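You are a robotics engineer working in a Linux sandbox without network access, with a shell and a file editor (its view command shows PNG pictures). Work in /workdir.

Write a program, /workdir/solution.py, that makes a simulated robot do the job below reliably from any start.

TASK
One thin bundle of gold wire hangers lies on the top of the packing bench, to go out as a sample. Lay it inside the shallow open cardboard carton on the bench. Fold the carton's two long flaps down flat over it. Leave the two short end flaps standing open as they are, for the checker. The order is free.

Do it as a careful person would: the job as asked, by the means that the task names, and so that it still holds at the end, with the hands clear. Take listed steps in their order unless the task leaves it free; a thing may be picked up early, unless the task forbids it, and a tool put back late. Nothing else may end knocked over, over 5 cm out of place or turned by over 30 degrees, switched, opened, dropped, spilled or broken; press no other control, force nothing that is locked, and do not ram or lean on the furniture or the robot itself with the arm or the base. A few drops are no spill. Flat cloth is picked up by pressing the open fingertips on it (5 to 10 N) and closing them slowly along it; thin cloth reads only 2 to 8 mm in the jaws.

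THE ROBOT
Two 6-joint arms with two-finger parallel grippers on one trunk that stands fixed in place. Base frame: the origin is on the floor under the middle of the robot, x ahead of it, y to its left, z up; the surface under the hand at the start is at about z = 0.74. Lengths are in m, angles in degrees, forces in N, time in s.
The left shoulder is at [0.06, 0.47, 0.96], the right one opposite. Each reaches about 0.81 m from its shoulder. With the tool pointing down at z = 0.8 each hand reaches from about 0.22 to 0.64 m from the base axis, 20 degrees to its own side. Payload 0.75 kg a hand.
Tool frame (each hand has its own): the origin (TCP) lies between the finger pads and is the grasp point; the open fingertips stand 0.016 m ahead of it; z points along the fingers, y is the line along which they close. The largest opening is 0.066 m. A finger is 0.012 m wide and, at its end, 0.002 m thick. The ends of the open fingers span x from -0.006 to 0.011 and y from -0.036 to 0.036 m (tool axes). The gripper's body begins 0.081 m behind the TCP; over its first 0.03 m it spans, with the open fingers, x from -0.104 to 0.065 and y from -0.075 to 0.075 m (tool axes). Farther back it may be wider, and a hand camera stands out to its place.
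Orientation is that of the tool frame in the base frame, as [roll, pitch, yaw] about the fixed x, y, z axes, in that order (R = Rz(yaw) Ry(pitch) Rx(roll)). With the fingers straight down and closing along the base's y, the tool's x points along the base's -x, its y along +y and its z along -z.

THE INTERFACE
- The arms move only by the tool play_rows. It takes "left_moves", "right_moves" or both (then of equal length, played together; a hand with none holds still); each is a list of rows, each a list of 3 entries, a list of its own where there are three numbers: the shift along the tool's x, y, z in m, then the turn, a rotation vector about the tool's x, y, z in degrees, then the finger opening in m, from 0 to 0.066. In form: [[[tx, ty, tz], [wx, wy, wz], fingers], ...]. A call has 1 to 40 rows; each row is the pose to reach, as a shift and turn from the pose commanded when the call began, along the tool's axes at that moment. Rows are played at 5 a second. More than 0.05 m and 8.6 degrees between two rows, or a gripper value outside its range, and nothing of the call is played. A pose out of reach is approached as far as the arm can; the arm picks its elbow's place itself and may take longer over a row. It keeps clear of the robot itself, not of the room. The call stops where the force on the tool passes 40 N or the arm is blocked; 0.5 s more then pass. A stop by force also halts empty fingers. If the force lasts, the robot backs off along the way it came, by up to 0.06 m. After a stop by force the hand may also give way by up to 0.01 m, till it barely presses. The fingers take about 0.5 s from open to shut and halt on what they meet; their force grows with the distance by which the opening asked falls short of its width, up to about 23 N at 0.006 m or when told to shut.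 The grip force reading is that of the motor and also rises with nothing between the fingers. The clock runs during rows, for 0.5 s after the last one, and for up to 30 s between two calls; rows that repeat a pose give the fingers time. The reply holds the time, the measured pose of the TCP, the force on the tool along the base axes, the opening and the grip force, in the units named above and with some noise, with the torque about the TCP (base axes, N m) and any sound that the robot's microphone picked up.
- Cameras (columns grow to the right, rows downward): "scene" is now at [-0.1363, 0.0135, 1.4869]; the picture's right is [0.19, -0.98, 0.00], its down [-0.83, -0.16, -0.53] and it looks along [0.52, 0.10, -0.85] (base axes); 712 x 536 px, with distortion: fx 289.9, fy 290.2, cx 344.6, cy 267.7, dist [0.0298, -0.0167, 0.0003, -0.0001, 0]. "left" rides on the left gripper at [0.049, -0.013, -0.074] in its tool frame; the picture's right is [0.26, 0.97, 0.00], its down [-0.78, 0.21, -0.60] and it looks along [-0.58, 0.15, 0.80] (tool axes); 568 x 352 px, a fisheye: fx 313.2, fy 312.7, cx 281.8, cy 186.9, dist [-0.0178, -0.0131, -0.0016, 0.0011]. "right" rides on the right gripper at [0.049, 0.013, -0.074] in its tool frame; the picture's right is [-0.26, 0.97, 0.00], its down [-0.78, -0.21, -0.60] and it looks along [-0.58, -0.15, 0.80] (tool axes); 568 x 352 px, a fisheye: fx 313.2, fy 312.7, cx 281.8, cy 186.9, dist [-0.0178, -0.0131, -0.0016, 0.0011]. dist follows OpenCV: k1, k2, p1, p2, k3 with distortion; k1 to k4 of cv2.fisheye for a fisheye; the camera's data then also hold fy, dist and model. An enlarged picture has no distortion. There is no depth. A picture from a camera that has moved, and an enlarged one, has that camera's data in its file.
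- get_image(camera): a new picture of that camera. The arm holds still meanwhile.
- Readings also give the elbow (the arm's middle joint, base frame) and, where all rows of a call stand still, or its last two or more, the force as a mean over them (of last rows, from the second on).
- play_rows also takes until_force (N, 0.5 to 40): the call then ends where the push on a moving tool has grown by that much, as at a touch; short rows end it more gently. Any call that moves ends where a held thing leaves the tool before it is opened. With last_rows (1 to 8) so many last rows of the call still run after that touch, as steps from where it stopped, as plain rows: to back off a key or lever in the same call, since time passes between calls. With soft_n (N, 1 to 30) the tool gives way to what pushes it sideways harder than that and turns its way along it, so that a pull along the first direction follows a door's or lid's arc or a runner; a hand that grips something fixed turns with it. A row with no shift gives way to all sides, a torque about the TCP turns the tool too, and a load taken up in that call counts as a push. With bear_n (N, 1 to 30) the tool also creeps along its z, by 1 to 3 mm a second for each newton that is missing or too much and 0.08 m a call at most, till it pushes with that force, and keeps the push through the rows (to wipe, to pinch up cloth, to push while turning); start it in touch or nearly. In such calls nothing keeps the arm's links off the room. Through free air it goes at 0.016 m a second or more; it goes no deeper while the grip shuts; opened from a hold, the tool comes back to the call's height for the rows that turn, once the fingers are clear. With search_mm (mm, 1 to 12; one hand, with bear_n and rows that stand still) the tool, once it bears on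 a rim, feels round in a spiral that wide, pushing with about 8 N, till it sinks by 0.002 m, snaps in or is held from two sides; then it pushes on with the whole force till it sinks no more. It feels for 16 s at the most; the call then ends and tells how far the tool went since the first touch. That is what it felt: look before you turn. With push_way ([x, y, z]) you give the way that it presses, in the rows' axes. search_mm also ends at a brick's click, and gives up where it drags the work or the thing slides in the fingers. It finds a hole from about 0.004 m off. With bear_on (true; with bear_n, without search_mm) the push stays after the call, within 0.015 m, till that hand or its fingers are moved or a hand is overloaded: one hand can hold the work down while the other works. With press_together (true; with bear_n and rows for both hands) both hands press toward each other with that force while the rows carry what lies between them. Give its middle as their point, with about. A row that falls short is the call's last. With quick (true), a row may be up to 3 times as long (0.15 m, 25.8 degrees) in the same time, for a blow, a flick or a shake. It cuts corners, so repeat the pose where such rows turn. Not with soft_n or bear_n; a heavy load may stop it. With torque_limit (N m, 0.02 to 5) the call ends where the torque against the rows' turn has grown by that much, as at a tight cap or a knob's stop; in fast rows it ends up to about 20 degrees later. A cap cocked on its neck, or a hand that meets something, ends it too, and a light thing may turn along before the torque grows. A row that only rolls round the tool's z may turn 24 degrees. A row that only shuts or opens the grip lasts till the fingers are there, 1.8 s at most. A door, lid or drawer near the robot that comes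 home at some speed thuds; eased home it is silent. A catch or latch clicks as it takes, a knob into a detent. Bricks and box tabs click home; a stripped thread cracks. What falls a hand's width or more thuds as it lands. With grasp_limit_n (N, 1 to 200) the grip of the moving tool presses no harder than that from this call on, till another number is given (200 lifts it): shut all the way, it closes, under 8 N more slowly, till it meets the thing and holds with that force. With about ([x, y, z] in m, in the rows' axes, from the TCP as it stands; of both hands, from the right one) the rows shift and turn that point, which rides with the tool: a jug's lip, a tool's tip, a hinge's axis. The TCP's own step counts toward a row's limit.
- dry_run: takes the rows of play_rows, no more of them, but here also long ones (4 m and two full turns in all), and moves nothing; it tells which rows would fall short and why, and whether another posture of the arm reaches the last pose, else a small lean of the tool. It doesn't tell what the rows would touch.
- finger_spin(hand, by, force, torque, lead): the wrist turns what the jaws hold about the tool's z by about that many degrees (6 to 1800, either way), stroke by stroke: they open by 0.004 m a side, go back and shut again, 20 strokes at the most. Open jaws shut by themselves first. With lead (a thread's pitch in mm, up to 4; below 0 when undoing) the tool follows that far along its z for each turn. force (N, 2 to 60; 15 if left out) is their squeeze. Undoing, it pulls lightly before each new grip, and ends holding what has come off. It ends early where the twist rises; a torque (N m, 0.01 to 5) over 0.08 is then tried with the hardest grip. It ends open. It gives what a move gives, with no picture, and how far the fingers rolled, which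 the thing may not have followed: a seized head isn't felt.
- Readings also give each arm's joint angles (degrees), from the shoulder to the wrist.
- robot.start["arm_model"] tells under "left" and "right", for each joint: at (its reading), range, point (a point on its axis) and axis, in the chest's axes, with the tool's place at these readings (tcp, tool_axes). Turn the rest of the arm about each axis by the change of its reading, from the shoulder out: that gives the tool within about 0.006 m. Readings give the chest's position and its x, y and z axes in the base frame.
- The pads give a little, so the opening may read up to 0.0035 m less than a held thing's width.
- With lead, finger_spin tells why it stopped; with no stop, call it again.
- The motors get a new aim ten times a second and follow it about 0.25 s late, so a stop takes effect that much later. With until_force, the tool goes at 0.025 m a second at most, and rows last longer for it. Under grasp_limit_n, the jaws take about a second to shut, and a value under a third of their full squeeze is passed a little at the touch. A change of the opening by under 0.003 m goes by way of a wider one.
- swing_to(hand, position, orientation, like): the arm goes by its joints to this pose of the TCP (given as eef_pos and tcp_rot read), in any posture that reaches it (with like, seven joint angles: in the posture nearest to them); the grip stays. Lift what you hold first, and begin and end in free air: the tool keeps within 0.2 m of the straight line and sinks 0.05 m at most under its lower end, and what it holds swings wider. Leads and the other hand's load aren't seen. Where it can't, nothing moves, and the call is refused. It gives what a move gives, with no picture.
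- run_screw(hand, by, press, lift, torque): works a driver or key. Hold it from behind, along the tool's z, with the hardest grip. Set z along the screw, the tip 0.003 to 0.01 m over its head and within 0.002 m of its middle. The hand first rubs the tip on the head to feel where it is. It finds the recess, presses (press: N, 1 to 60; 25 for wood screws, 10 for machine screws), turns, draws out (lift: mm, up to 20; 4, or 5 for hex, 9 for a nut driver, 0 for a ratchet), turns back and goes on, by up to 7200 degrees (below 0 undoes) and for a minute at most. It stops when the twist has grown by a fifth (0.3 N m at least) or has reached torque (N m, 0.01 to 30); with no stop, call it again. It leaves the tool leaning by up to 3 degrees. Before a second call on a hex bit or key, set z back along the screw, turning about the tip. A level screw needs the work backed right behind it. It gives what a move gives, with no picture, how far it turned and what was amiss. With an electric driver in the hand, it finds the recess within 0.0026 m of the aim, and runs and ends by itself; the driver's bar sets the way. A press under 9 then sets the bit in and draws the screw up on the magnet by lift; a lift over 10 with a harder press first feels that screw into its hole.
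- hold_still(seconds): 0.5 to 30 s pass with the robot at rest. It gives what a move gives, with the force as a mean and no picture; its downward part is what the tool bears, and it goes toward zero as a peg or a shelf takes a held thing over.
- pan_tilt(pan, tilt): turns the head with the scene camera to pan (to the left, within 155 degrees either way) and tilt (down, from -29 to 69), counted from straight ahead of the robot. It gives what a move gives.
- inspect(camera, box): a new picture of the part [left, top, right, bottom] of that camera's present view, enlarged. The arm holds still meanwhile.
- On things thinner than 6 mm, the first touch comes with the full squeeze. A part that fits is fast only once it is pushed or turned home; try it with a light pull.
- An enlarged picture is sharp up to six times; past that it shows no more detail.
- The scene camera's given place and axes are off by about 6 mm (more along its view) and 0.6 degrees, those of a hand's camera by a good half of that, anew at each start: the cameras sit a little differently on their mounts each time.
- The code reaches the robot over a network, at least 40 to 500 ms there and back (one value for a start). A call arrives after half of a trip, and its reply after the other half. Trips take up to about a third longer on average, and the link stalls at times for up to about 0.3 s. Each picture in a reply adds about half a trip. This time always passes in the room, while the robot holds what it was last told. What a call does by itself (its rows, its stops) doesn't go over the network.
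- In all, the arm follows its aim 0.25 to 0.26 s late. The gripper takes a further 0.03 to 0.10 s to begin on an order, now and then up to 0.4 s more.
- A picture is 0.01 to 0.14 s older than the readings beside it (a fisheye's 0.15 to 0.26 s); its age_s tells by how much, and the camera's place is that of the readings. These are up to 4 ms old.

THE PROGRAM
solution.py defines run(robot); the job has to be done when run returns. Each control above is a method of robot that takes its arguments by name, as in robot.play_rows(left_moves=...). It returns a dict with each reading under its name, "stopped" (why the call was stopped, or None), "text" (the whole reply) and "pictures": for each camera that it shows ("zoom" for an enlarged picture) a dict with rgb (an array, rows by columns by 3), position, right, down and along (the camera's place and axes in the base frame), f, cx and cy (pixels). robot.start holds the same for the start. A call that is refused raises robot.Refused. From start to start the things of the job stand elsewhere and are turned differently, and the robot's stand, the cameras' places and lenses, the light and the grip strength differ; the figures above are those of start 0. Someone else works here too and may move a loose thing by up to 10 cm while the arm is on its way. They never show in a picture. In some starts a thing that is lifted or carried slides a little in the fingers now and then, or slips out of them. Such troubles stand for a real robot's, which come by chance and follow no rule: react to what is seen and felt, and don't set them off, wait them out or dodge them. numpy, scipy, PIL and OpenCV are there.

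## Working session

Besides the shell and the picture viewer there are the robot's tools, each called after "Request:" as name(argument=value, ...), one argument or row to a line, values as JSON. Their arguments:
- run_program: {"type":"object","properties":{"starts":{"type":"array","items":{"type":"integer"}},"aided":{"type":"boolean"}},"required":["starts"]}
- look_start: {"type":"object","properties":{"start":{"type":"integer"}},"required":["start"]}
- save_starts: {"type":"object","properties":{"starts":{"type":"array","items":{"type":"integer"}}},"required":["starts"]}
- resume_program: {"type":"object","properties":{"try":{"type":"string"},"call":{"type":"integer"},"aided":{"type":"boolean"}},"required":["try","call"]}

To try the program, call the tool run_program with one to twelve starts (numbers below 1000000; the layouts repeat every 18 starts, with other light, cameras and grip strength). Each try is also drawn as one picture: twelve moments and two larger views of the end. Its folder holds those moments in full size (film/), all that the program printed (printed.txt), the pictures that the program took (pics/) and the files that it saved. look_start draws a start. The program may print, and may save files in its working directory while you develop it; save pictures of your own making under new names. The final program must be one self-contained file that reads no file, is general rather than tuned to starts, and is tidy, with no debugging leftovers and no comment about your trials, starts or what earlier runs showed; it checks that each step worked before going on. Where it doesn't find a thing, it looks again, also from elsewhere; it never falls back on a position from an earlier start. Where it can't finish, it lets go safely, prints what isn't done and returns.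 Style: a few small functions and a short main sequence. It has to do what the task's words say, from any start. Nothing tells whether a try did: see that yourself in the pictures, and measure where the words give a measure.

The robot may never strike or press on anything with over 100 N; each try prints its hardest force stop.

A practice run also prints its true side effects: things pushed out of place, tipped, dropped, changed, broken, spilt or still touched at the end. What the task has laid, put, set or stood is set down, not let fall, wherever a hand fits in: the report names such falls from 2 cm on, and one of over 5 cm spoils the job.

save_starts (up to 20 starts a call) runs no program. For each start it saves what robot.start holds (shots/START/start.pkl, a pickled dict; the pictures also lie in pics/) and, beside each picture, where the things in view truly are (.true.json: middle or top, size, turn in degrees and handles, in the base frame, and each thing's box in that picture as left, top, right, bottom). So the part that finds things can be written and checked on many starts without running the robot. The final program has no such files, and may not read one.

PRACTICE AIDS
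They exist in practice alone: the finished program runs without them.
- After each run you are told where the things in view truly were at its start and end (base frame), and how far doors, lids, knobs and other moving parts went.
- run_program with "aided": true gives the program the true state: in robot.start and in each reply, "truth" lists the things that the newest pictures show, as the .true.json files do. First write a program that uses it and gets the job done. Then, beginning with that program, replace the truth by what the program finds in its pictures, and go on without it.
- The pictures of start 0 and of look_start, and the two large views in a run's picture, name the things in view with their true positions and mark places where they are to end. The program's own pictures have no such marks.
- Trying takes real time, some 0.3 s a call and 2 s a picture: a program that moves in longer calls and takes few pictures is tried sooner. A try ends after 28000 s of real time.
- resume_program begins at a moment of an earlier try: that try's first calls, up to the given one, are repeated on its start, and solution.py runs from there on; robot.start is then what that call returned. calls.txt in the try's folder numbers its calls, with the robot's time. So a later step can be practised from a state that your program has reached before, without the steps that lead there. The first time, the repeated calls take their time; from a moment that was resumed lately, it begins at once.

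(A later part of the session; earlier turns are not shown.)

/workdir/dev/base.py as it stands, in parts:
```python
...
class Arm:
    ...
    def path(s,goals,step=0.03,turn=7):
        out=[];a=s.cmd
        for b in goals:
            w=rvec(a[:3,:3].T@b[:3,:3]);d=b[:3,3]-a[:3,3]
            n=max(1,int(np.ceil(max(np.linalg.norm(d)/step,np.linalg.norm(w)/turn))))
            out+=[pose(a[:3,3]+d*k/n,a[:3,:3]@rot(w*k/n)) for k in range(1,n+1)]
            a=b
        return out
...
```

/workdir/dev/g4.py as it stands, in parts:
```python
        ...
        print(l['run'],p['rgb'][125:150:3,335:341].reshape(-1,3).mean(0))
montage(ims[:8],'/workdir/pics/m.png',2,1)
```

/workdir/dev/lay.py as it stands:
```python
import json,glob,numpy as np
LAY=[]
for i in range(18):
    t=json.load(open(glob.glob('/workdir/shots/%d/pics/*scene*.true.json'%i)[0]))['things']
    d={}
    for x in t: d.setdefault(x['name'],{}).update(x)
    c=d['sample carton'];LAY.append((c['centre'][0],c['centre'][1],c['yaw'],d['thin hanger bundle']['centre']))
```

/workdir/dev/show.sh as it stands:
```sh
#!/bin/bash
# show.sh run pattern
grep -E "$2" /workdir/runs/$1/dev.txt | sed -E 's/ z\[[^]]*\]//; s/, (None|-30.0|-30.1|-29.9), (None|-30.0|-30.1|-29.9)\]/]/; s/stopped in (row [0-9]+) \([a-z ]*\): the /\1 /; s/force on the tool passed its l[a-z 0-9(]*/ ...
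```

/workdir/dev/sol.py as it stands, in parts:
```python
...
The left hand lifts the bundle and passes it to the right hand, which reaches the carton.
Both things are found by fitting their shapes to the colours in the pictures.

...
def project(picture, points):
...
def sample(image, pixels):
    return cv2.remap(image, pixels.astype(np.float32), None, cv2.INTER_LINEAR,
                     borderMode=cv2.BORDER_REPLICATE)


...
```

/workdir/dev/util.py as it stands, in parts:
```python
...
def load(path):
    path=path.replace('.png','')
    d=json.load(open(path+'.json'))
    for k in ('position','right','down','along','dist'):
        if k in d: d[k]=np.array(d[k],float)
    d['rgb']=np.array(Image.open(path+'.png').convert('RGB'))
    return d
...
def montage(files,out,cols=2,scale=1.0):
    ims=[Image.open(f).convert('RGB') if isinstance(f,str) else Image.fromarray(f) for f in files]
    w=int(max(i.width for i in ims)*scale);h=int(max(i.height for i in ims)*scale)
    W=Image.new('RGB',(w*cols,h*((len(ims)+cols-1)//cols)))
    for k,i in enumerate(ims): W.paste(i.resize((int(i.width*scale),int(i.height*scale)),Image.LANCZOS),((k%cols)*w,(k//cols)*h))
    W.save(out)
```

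```bash
cd /workdir; dev/show.sh 017_start69 'fold |fold/lower|>>>|carton score' 230 | sed -E 's/B \[[^]]*\] \S+ tilt \S+ //' | sed -n '9,32p'; echo; dev/show.sh 017_start61 'lay_in r|lay_in/l|fold |fold/lower|>>>' 230 | grep -v pic | sed -E 's/ w \S+ q \[[^]]*\]//' | head -42
```

```text
 track carton score 0.73 state [0.479 -0.121 0.824 0.549 0.322 113.747 -24.301 -7.68 -30.024 -33.808] d [8.9 2.4 0.1 0. -0. 0.5]
#81 t177 fold r at [0.562, -0.1008, 1.031] err [-3 -1 2] [-0.1 0.4 -0.1] F [-22 -17 -10] w 0.0002/20.0 q [36 38 44 0 70 13] | C [0.482, -0.12] -66.0 fl [-10.1, -20.0]
 #82 pic zoom fold C [0.482, -0.12] -66.0 fl [-10.1, -20.0]
 track carton score 0.74 state [0.48 -0.121 0.824 0.56 0.347 113.687 -24.191 -7.889 -30.088 -33.832] d [0.4 -0.1 -0.2 0. 0. -0.1]
#83 t183 fold r at [0.5853, -0.0856, 0.9632] err [-1 -1 2] [-0.3 0.6 -0.1] F [-24 -17 -4] w 0.0002/20.0 q [36 46 42 0 64 12] | C [0.482, -0.12] -66.0 fl [-10.1, -20.0]
#84 t185 fold r at [0.6016, -0.0754, 0.9005] err [1 -1 5] [-0. 0.3 -0.2] F [-14 -10 2] w 0.0002/20.5 q [36 53 41 0 58 12] | C [0.482, -0.12] -66.0 fl [-26.4, -20.0]
#85 t186 fold r at [0.5824, -0.0782, 0.8725] err [-1 -1 -24] [-1.5 2. -0.1] F [27 21 -1] w 0.0002/19.9 q [37 50 50 0 53 13] | C [0.482, -0.12] -66.0 fl [-30.3, -20.0]
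#86 t188 fold r at [0.5409, -0.0955, 0.877] err [1 0 -21] [-0.8 1.2 -0.1] F [23 18 -3] w 0.0002/20.4 q [38 45 56 0 61 14] | C [0.482, -0.12] -66.0 fl [-30.3, -20.0]
#87 t189 fold r at [0.52, -0.1055, 0.8676] err [2 -1 -11] [-0.4 0.7 -0.1] F [16 11 -2] w 0.0002/20.4 q [38 45 57 0 66 15] | C [0.482, -0.12] -66.0 fl [-30.3, -20.0]
#88 t190 fold r at [0.5148, -0.1065, 0.8553] err [1 0 4] [0.2 -0.3 -0.1] F [-16 -13 0] w 0.0002/20.7 q [39 46 57 0 67 15] | C [0.482, -0.12] -66.0 fl [-30.3, -20.0]
#89 t191 fold/lower r at [0.5146, -0.1068, 0.8507] err [0 -1 5] [-0.1 0.1 -0.1] F [-7 -7 3] w 0.0002/20.8 q [39 47 57 0 67 15] | C [0.482, -0.12] -66.0 fl [-30.3, -20.0]
#90 t192 fold/lower r at [0.516, -0.1056, 0.8458] err [2 1 7] [0.2 -0.3 -0.1] F [1 1 5] w 0.0002/20.2 q [39 48 57 0 66 15] | C [0.482, -0.12] -66.0 fl [-30.3, -20.0]
#91 t193 fold/lower r at [0.5169, -0.1049, 0.8413] err [3 1 8] [0.2 -0.3 -0.1] F [4 4 6] w 0.0002/20.5 q [39 48 57 0 65 15] | C [0.482, -0.12] -66.0 fl [-30.3, -20.0]
#92 t194 fold/lower r at [0.5168, -0.1048, 0.8342] err [3 1 7] [0.2 -0.3 -0.1] F [2 1 5] w 0.0002/20.4 q [39 48 58 0 65 15] | C [0.482, -0.12] -66.0 fl [-30.3, -20.0]
#93 t196 fold/lower r at [0.5166, -0.1048, 0.8291] err [2 1 8] [0.2 -0.3 -0.1] F [5 3 5] w 0.0002/20.8 q [39 49 58 0 64 15] | C [0.482, -0.12] -66.0 fl [-30.3, -20.0]
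#94 t197 fold/lower r at [0.5168, -0.1047, 0.8225] err [3 2 7] [0.2 -0.3 -0.1] F [3 2 5] w 0.0002/20.6 q [39 49 58 0 63 15] | C [0.482, -0.12] -66.0 fl [-30.3, -20.0]
#95 t198 fold/lower r at [0.5171, -0.1046, 0.8171] err [3 2 8] [0.2 -0.3 -0.1] F [4 3 6] w 0.0002/20.7 q [39 50 58 0 62 15] | C [0.482, -0.12] -66.0 fl [-30.3, -20.0]
#96 t199 fold/lower r at [0.517, -0.1042, 0.8113] err [3 2 8] [0.2 -0.3 -0.1] F [4 4 5] w 0.0002/20.1 q [39 50 58 0 62 15] | C [0.482, -0.12] -66.0 fl [-30.3, -20.0]
 #99 pic zoom fold C [0.482, -0.12] -66.0 fl [-30.3, -20.0]
 track carton score 0.48 state [0.48 -0.121 0.823 0.523 0.35 113.769 -25.24 89.856 -30.353 -33.542] d [0.7 -0.3 -0.4 -0. 0. 0. ]
>>> Setback: a long flap does not lie flat
 #102 pic zoom fold C [0.482, -0.12] -66.0 fl [-30.3, -20.0]
 track carton score 0.73 state [0.478 -0.12 0.826 0.53 0.345 113.759 -24.695 -23.267 -29.447 -33.616] d [7.6 3.5 2.1 -0. -0. 0.5]
#104 t221 fold r at [0.5647, -0.101, 1.0312] err [-2 1 3] [-0.1 0.4 -0.1] F [-24 -17 -10] w 0.0003/21.8 q [36 38 42 0 71 12] | C [0.482, -0.12] -66.0 fl [-30.3, -20.0]

#49 t110 lay_in r at [0.5279, -0.1243, 0.993] err [-1 -2 -11] [-1.6 0.4 0.6] F [-24 -11 -6] | B [0.516, -0.078, 0.981] -71.0 tilt 14 C [0.5, -0.078] -71.0 fl [-10.0, -20.0]
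#52 t120 lay_in r at [0.5305, -0.1234, 0.9552] err [0 -1 -4] [-1.1 -0.2 1.4] F [2 2 0] | B [0.516, -0.078, 0.945] -70.0 tilt 15 C [0.5, -0.078] -71.0 fl [-10.0, -20.0]
#55 t131 lay_in r at [0.5283, -0.1238, 0.898] err [-3 -1 -5] [-1. -0.4 1.5] F [2 1 0] | B [0.514, -0.078, 0.888] -69.0 tilt 13 C [0.5, -0.078] -71.0 fl [-10.0, -20.0]
#58 t142 lay_in r at [0.5306, -0.1219, 0.8602] err [-4 1 -3] [-1. -0.7 1.7] F [2 0 0] | B [0.515, -0.076, 0.85] -69.0 tilt 16 C [0.5, -0.078] -71.0 fl [-12.8, -20.0]
#61 t151 lay_in r at [0.5315, -0.1222, 0.8285] err [-4 2 -2] [-0.8 -1. 2.1] F [2 1 0] | B [0.515, -0.076, 0.817] -69.0 tilt 19 C [0.502, -0.077] -70.0 fl [-23.0, -20.0]
#62 t153 lay_in r at [0.5209, -0.1296, 0.8133] err [-2 1 -6] [-0.6 -0.4 1.1] F [7 2 -1] | B [0.505, -0.083, 0.802] -71.0 tilt 18 C [0.502, -0.077] -71.0 fl [-23.1, -27.4]
#63 t154 lay_in r at [0.518, -0.1304, 0.7976] err [-3 -1 -6] [-0.8 -0.3 0.9] F [-16 -7 1] | B [0.504, -0.084, 0.787] -72.0 tilt 12 C [0.5, -0.078] -71.0 fl [-23.1, -33.7]
#64 t156 lay_in r at [0.5175, -0.1271, 0.7795] err [-5 0 -5] [-0.7 -0.6 1.3] F [-20 -10 2] | B [0.504, -0.081, 0.769] -73.0 tilt 3 C [0.499, -0.078] -71.0 fl [-23.1, -33.7]
#65 t157 lay_in/lower r at [0.517, -0.1268, 0.776] err [-6 0 -2] [-0.6 -0.1 1.1] F [-17 -8 6] | B [0.504, -0.081, 0.766] -74.0 tilt 2 C [0.499, -0.078] -71.0 fl [-23.1, -33.7]
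#66 t159 lay_in/lower r at [0.5191, -0.1254, 0.7743] err [-3 1 2] [-0.1 0. 0.7] F [-19 -12 10] | B [0.506, -0.079, 0.764] -74.0 tilt 2 C [0.501, -0.077] -72.0 fl [-23.1, -33.7]
#67 t160 lay_in/lower r at [0.5208, -0.1245, 0.774] err [-2 2 8] [0.4 0.3 0.1] F [-20 -12 15] | B [0.507, -0.078, 0.764] -74.0 tilt 1 C [0.502, -0.076] -72.0 fl [-23.1, -33.7]
#68 t161 lay_in/lower r at [0.522, -0.1236, 0.774] err [-1 3 14] [0.9 0.6 -0.4] F [-20 -13 22] | B [0.509, -0.077, 0.764] -74.0 tilt 1 C [0.504, -0.075] -72.0 fl [-23.1, -33.6]
#69 t163 lay_in/let_go/grip r at [0.5247, -0.1235, 0.7711] err [2 3 11] [1. 0.1 -0.8] F [-11 -6 10] | B [0.509, -0.077, 0.761] -74.0 tilt 0 C [0.504, -0.075] -72.0 fl [-23.1, -33.5]
#70 t165 lay_in/let_go r at [0.5112, -0.1729, 0.7961] err [-2 2 -14] [-0.2 1.3 -0.1] F [15 6 -12] | B [0.501, -0.088, 0.761] -76.0 tilt 0 C [0.497, -0.086] -74.0 fl [-23.1, -33.5]
#71 t168 lay_in/let_go/park r at [0.5118, -0.1742, 0.9792] err [-1 1 -21] [-0.5 1.9 0.1] F [0 0 -7] | B [0.501, -0.088, 0.761] -76.0 tilt 0 C [0.497, -0.086] -74.0 fl [-23.1, -33.5]
#72 t172 lay_in/let_go/park r at [0.1996, -0.3302, 1.1157] err [0 0 -4] [-0.2 0.3 0.1] F [2 0 -8] | B [0.501, -0.088, 0.761] -76.0 tilt 0 C [0.497, -0.086] -74.0 fl [-23.1, -33.5]
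>>> Setback: the bundle does not lie on the floor of the carton
#82 t216 fold l at [0.5927, 0.1327, 1.0196] err [-1 3 2] [-0.3 0.6 -0. ] F [-23 15 -9] | B [0.501, -0.088, 0.761] -76.0 tilt 0 C [0.497, -0.086] -74.0 fl [-23.1, -33.5]
#84 t223 fold l at [0.6145, 0.117, 0.9498] err [-1 2 4] [-0.3 0.4 0.1] F [-6 4 3] | B [0.501, -0.088, 0.761] -76.0 tilt 0 C [0.497, -0.086] -74.0 fl [-23.1, -33.5]
#85 t225 fold l at [0.6262, 0.1078, 0.884] err [1 -1 10] [-0.5 -0.1 0. ] F [-3 3 6] | B [0.501, -0.088, 0.761] -76.0 tilt 0 C [0.497, -0.086] -74.0 fl [-23.5, -33.5]
#86 t227 fold l at [0.5811, 0.0986, 0.8892] err [9 6 7] [-0.3 -0.9 0.3] F [20 -10 11] | B [0.493, -0.094, 0.761] -73.0 tilt 0 C [0.488, -0.092] -70.0 fl [-8.4, -33.5]
#87 t229 fold l at [0.53, 0.0652, 0.8823] err [0 1 -1] [-0.1 0. 0.2] F [-14 13 -2] | B [0.493, -0.094, 0.761] -73.0 tilt 0 C [0.488, -0.092] -70.0 fl [23.5, -33.5]
#88 t230 fold l at [0.5117, 0.0446, 0.8708] err [2 1 7] [-0.5 -0.3 0.2] F [-4 4 4] | B [0.493, -0.094, 0.761] -73.0 tilt 0 C [0.488, -0.092] -70.0 fl [49.9, -33.5]
#89 t232 fold l at [0.5103, 0.0288, 0.8451] err [2 -1 10] [-0.3 -0.4 0.2] F [-1 1 6] | B [0.493, -0.094, 0.761] -73.0 tilt 0 C [0.488, -0.092] -70.0 fl [77.5, -33.5]
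#90 t233 fold/lower l at [0.5105, 0.0278, 0.84] err [2 -2 10] [-0.4 -0.5 0.2] F [4 -3 6] | B [0.493, -0.094, 0.761] -73.0 tilt 0 C [0.488, -0.092] -70.0 fl [83.2, -33.5]
#91 t234 fold/lower l at [0.5105, 0.0277, 0.8341] err [2 -2 11] [-0.5 -0.5 0.1] F [-2 1 7] | B [0.493, -0.094, 0.761] -73.0 tilt 0 C [0.488, -0.092] -70.0 fl [90.0, -33.5]
#92 t236 fold/lower l at [0.5114, 0.0266, 0.8338] err [3 -3 16] [-0.8 -1. 0. ] F [2 -2 11] | B [0.493, -0.094, 0.761] -73.0 tilt 0 C [0.488, -0.092] -70.0 fl [90.0, -33.5]
#98 t257 fold r at [0.3404, -0.1468, 1.0277] err [-1 -5 0] [-0. -0. -0.3] F [-12 -14 -5] | B [0.493, -0.094, 0.761] -72.0 tilt 0 C [0.488, -0.092] -70.0 fl [90.0, -33.5]
#100 t264 fold r at [0.343, -0.1406, 0.958] err [2 1 6] [0.6 -0.6 -0. ] F [2 2 6] | B [0.493, -0.094, 0.761] -72.0 tilt 0 C [0.488, -0.092] -70.0 fl [90.0, -33.5]
#101 t266 fold r at [0.3402, -0.138, 0.8911] err [0 4 7] [0.7 -0.5 0.4] F [2 2 6] | B [0.512, -0.087, 0.761] -74.0 tilt 0 C [0.507, -0.085] -71.0 fl [89.9, -55.2]
#102 t267 fold r at [0.3794, -0.124, 0.8895] err [-2 3 2] [0.2 -0.2 -0. ] F [-12 -14 -1] | B [0.512, -0.087, 0.761] -74.0 tilt 0 C [0.508, -0.085] -71.0 fl [89.9, -57.3]
#103 t269 fold r at [0.4261, -0.1082, 0.8887] err [-2 2 2] [0.2 -0.2 -0. ] F [-16 -16 -2] | B [0.512, -0.087, 0.761] -74.0 tilt 0 C [0.508, -0.085] -71.0 fl [89.9, -57.3]
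#104 t270 fold r at [0.4495, -0.0998, 0.8697] err [-2 2 3] [0.2 -0.2 -0. ] F [-17 -16 -2] | B [0.512, -0.087, 0.761] -74.0 tilt 0 C [0.508, -0.085] -71.0 fl [89.9, -57.3]
#105 t272 fold r at [0.4556, -0.0985, 0.8426] err [0 1 4] [-0.2 0.2 -0. ] F [-19 -15 1] | B [0.512, -0.087, 0.761] -74.0 tilt 0 C [0.508, -0.085] -71.0 fl [89.9, -57.3]
#106 t273 fold/lower r at [0.4583, -0.0963, 0.8394] err [2 3 7] [0.4 -0.4 -0. ] F [-1 1 5] | B [0.512, -0.087, 0.761] -74.0 tilt 0 C [0.508, -0.085] -71.0 fl [89.9, -57.3]
#107 t274 fold/lower r at [0.4584, -0.0961, 0.8341] err [2 4 8] [0.5 -0.6 -0. ] F [3 2 5] | B [0.512, -0.087, 0.761] -74.0 tilt 0 C [0.508, -0.085] -71.0 fl [89.9, -57.3]
#108 t275 fold/lower r at [0.458, -0.0964, 0.8278] err [2 3 7] [0.4 -0.5 -0. ] F [3 4 5] | B [0.512, -0.087, 0.761] -74.0 tilt 0 C [0.508, -0.085] -71.0 fl [89.9, -57.3]
#109 t277 fold/lower r at [0.458, -0.0969, 0.8219] err [2 3 8] [0.5 -0.6 -0. ] F [3 4 6] | B [0.512, -0.087, 0.761] -74.0 tilt 0 C [0.508, -0.085] -71.0 fl [89.9, -57.3]
#110 t278 fold/lower r at [0.4574, -0.0974, 0.8147] err [1 2 6] [0.5 -0.5 -0. ] F [4 3 5] | B [0.512, -0.087, 0.761] -74.0 tilt 0 C [0.508, -0.085] -71.0 fl [89.9, -57.3]
#111 t279 fold/lower r at [0.4571, -0.0971, 0.81] err [1 3 8] [0.4 -0.5 -0. ] F [2 2 5] | B [0.512, -0.087, 0.761] -74.0 tilt 0 C [0.508, -0.085] -71.0 fl [89.9, -57.3]
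#112 t281 fold/lower r at [0.4575, -0.0967, 0.8035] err [2 3 7] [0.4 -0.5 -0. ] F [2 2 5] | B [0.512, -0.087, 0.761] -74.0 tilt 0 C [0.508, -0.085] -71.0 fl [89.9, -57.3]
#113 t282 fold/lower r at [0.4576, -0.0966, 0.7976] err [2 3 7] [0.4 -0.5 -0. ] F [2 2 6] | B [0.512, -0.087, 0.761] -74.0 tilt 0 C [0.508, -0.085] -71.0 fl [89.9, -57.3]
```

```bash
cd /workdir; cat > dev/g7.py <<'E'
import sys,pickle;sys.path.insert(0,'dev')
from sol import *
from util import montage
from lay import LAY
ims=[]
for i in (5,10,11,12,7,8):
    S=pickle.load(open('shots/%d/start.pkl'%i,'rb'));p=S['pictures']['scene']
    im=cv2.resize(p['rgb'],None,fx=2,fy=2,interpolation=cv2.INTER_CUBIC)
    cv2.putText(im,str(i),(430,270),0,1,(0,255,0),2)
    ims.append(im[230:750,400:1300])
montage(ims,'pics/m.png',2,0.8)
E
python3 dev/g7.py
```

```text
(no output)
```

View /workdir/pics/m.png

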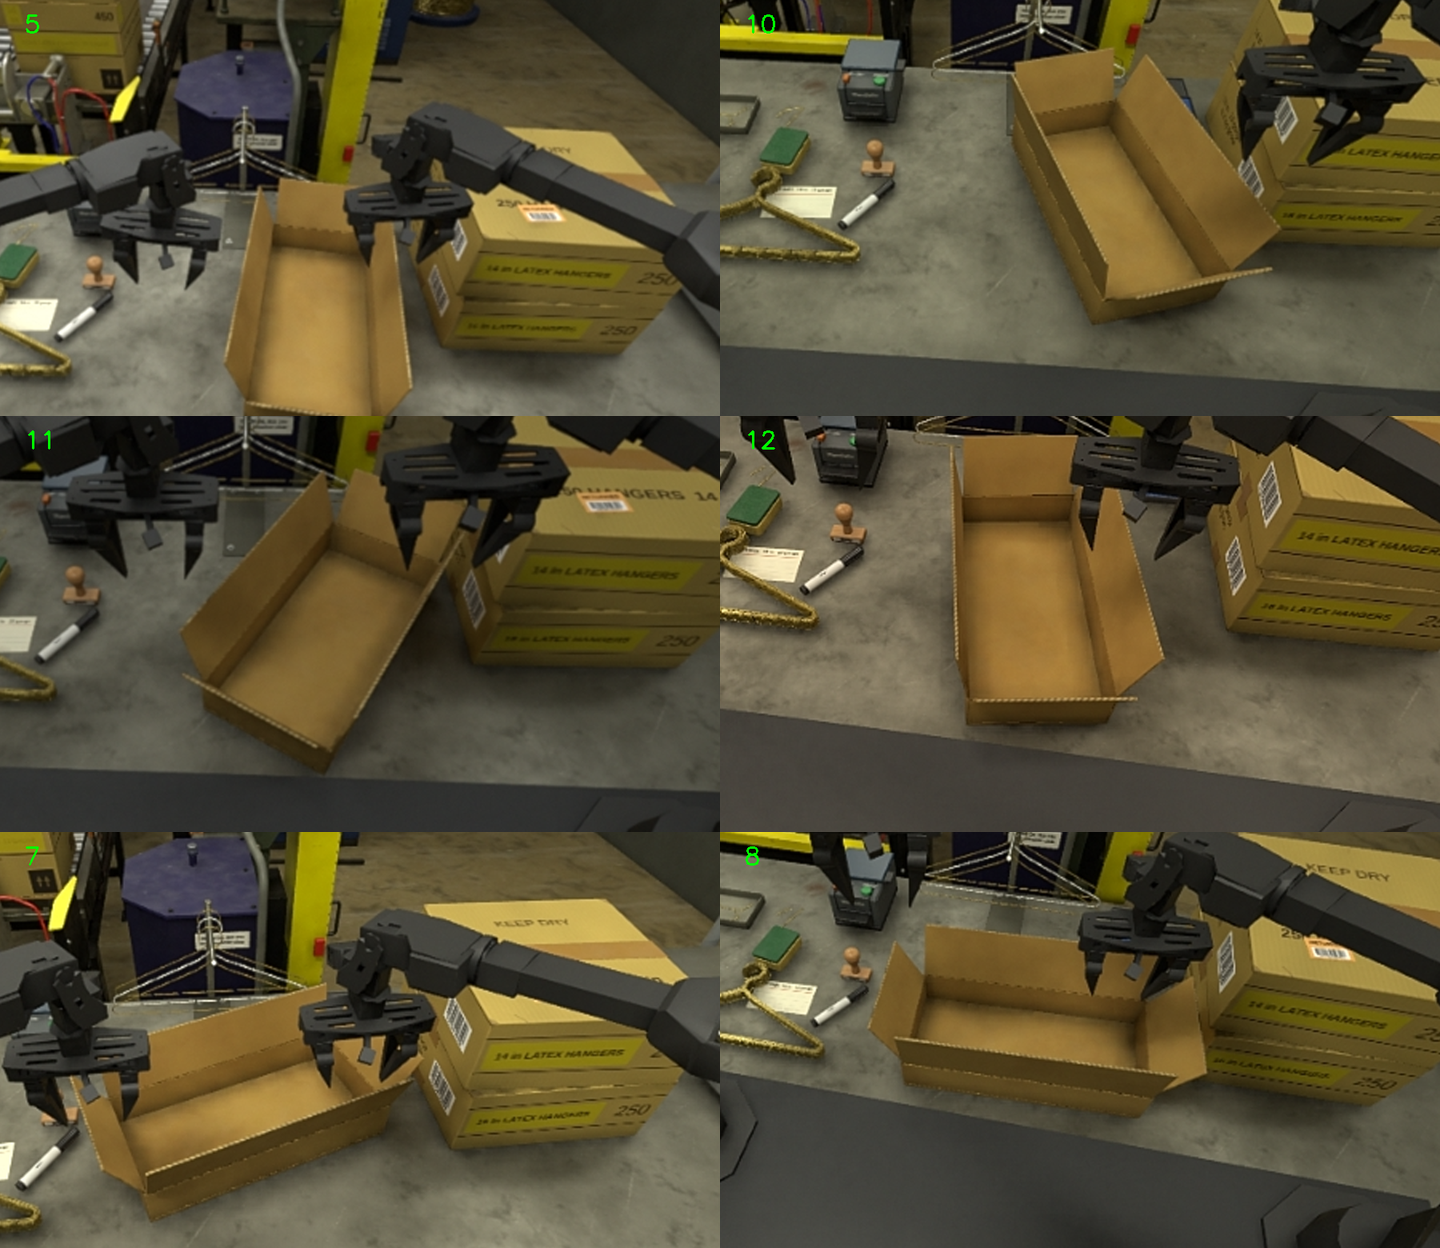

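```bash
cd /workdir; cat > dev/g8.py <<'E'
import sys,pickle;sys.path.insert(0,'dev')
from sol import *
from util import montage
from lay import LAY
ims=[]
for i in (5,10,11,12):
  for z in (0.74,1.01):
    S=pickle.load(open('shots/%d/start.pkl'%i,'rb'));p=S['pictures']['scene']
    y,x=np.meshgrid(np.arange(-0.1,-0.8,-0.002),np.arange(0.95,0.2,-0.002))
    im=sample(p['rgb'],project(p,np.stack([x,y,0*x+z],-1))).copy()
    for v in np.arange(-0.1,-0.8,-0.1):
        c=int((-0.1-v)/.002);cv2.line(im,(c,0),(c,999),(255,0,0),1);cv2.putText(im,'%.1f'%v,(c,12),0,.4,(0,255,0))
    for v in np.arange(0.9,0.2,-0.1):
        c=int((0.95-v)/.002);cv2.line(im,(0,c),(999,c),(255,0,0),1);cv2.putText(im,'%.1f'%v,(0,c),0,.4,(0,255,0))
    cv2.putText(im,'%d z%.2f'%(i,z),(200,360),0,.6,(0,255,0),2);ims.append(im)
montage(ims,'pics/m.png',4,1)
E
python3 dev/g8.py
```

```text
(no output)
```

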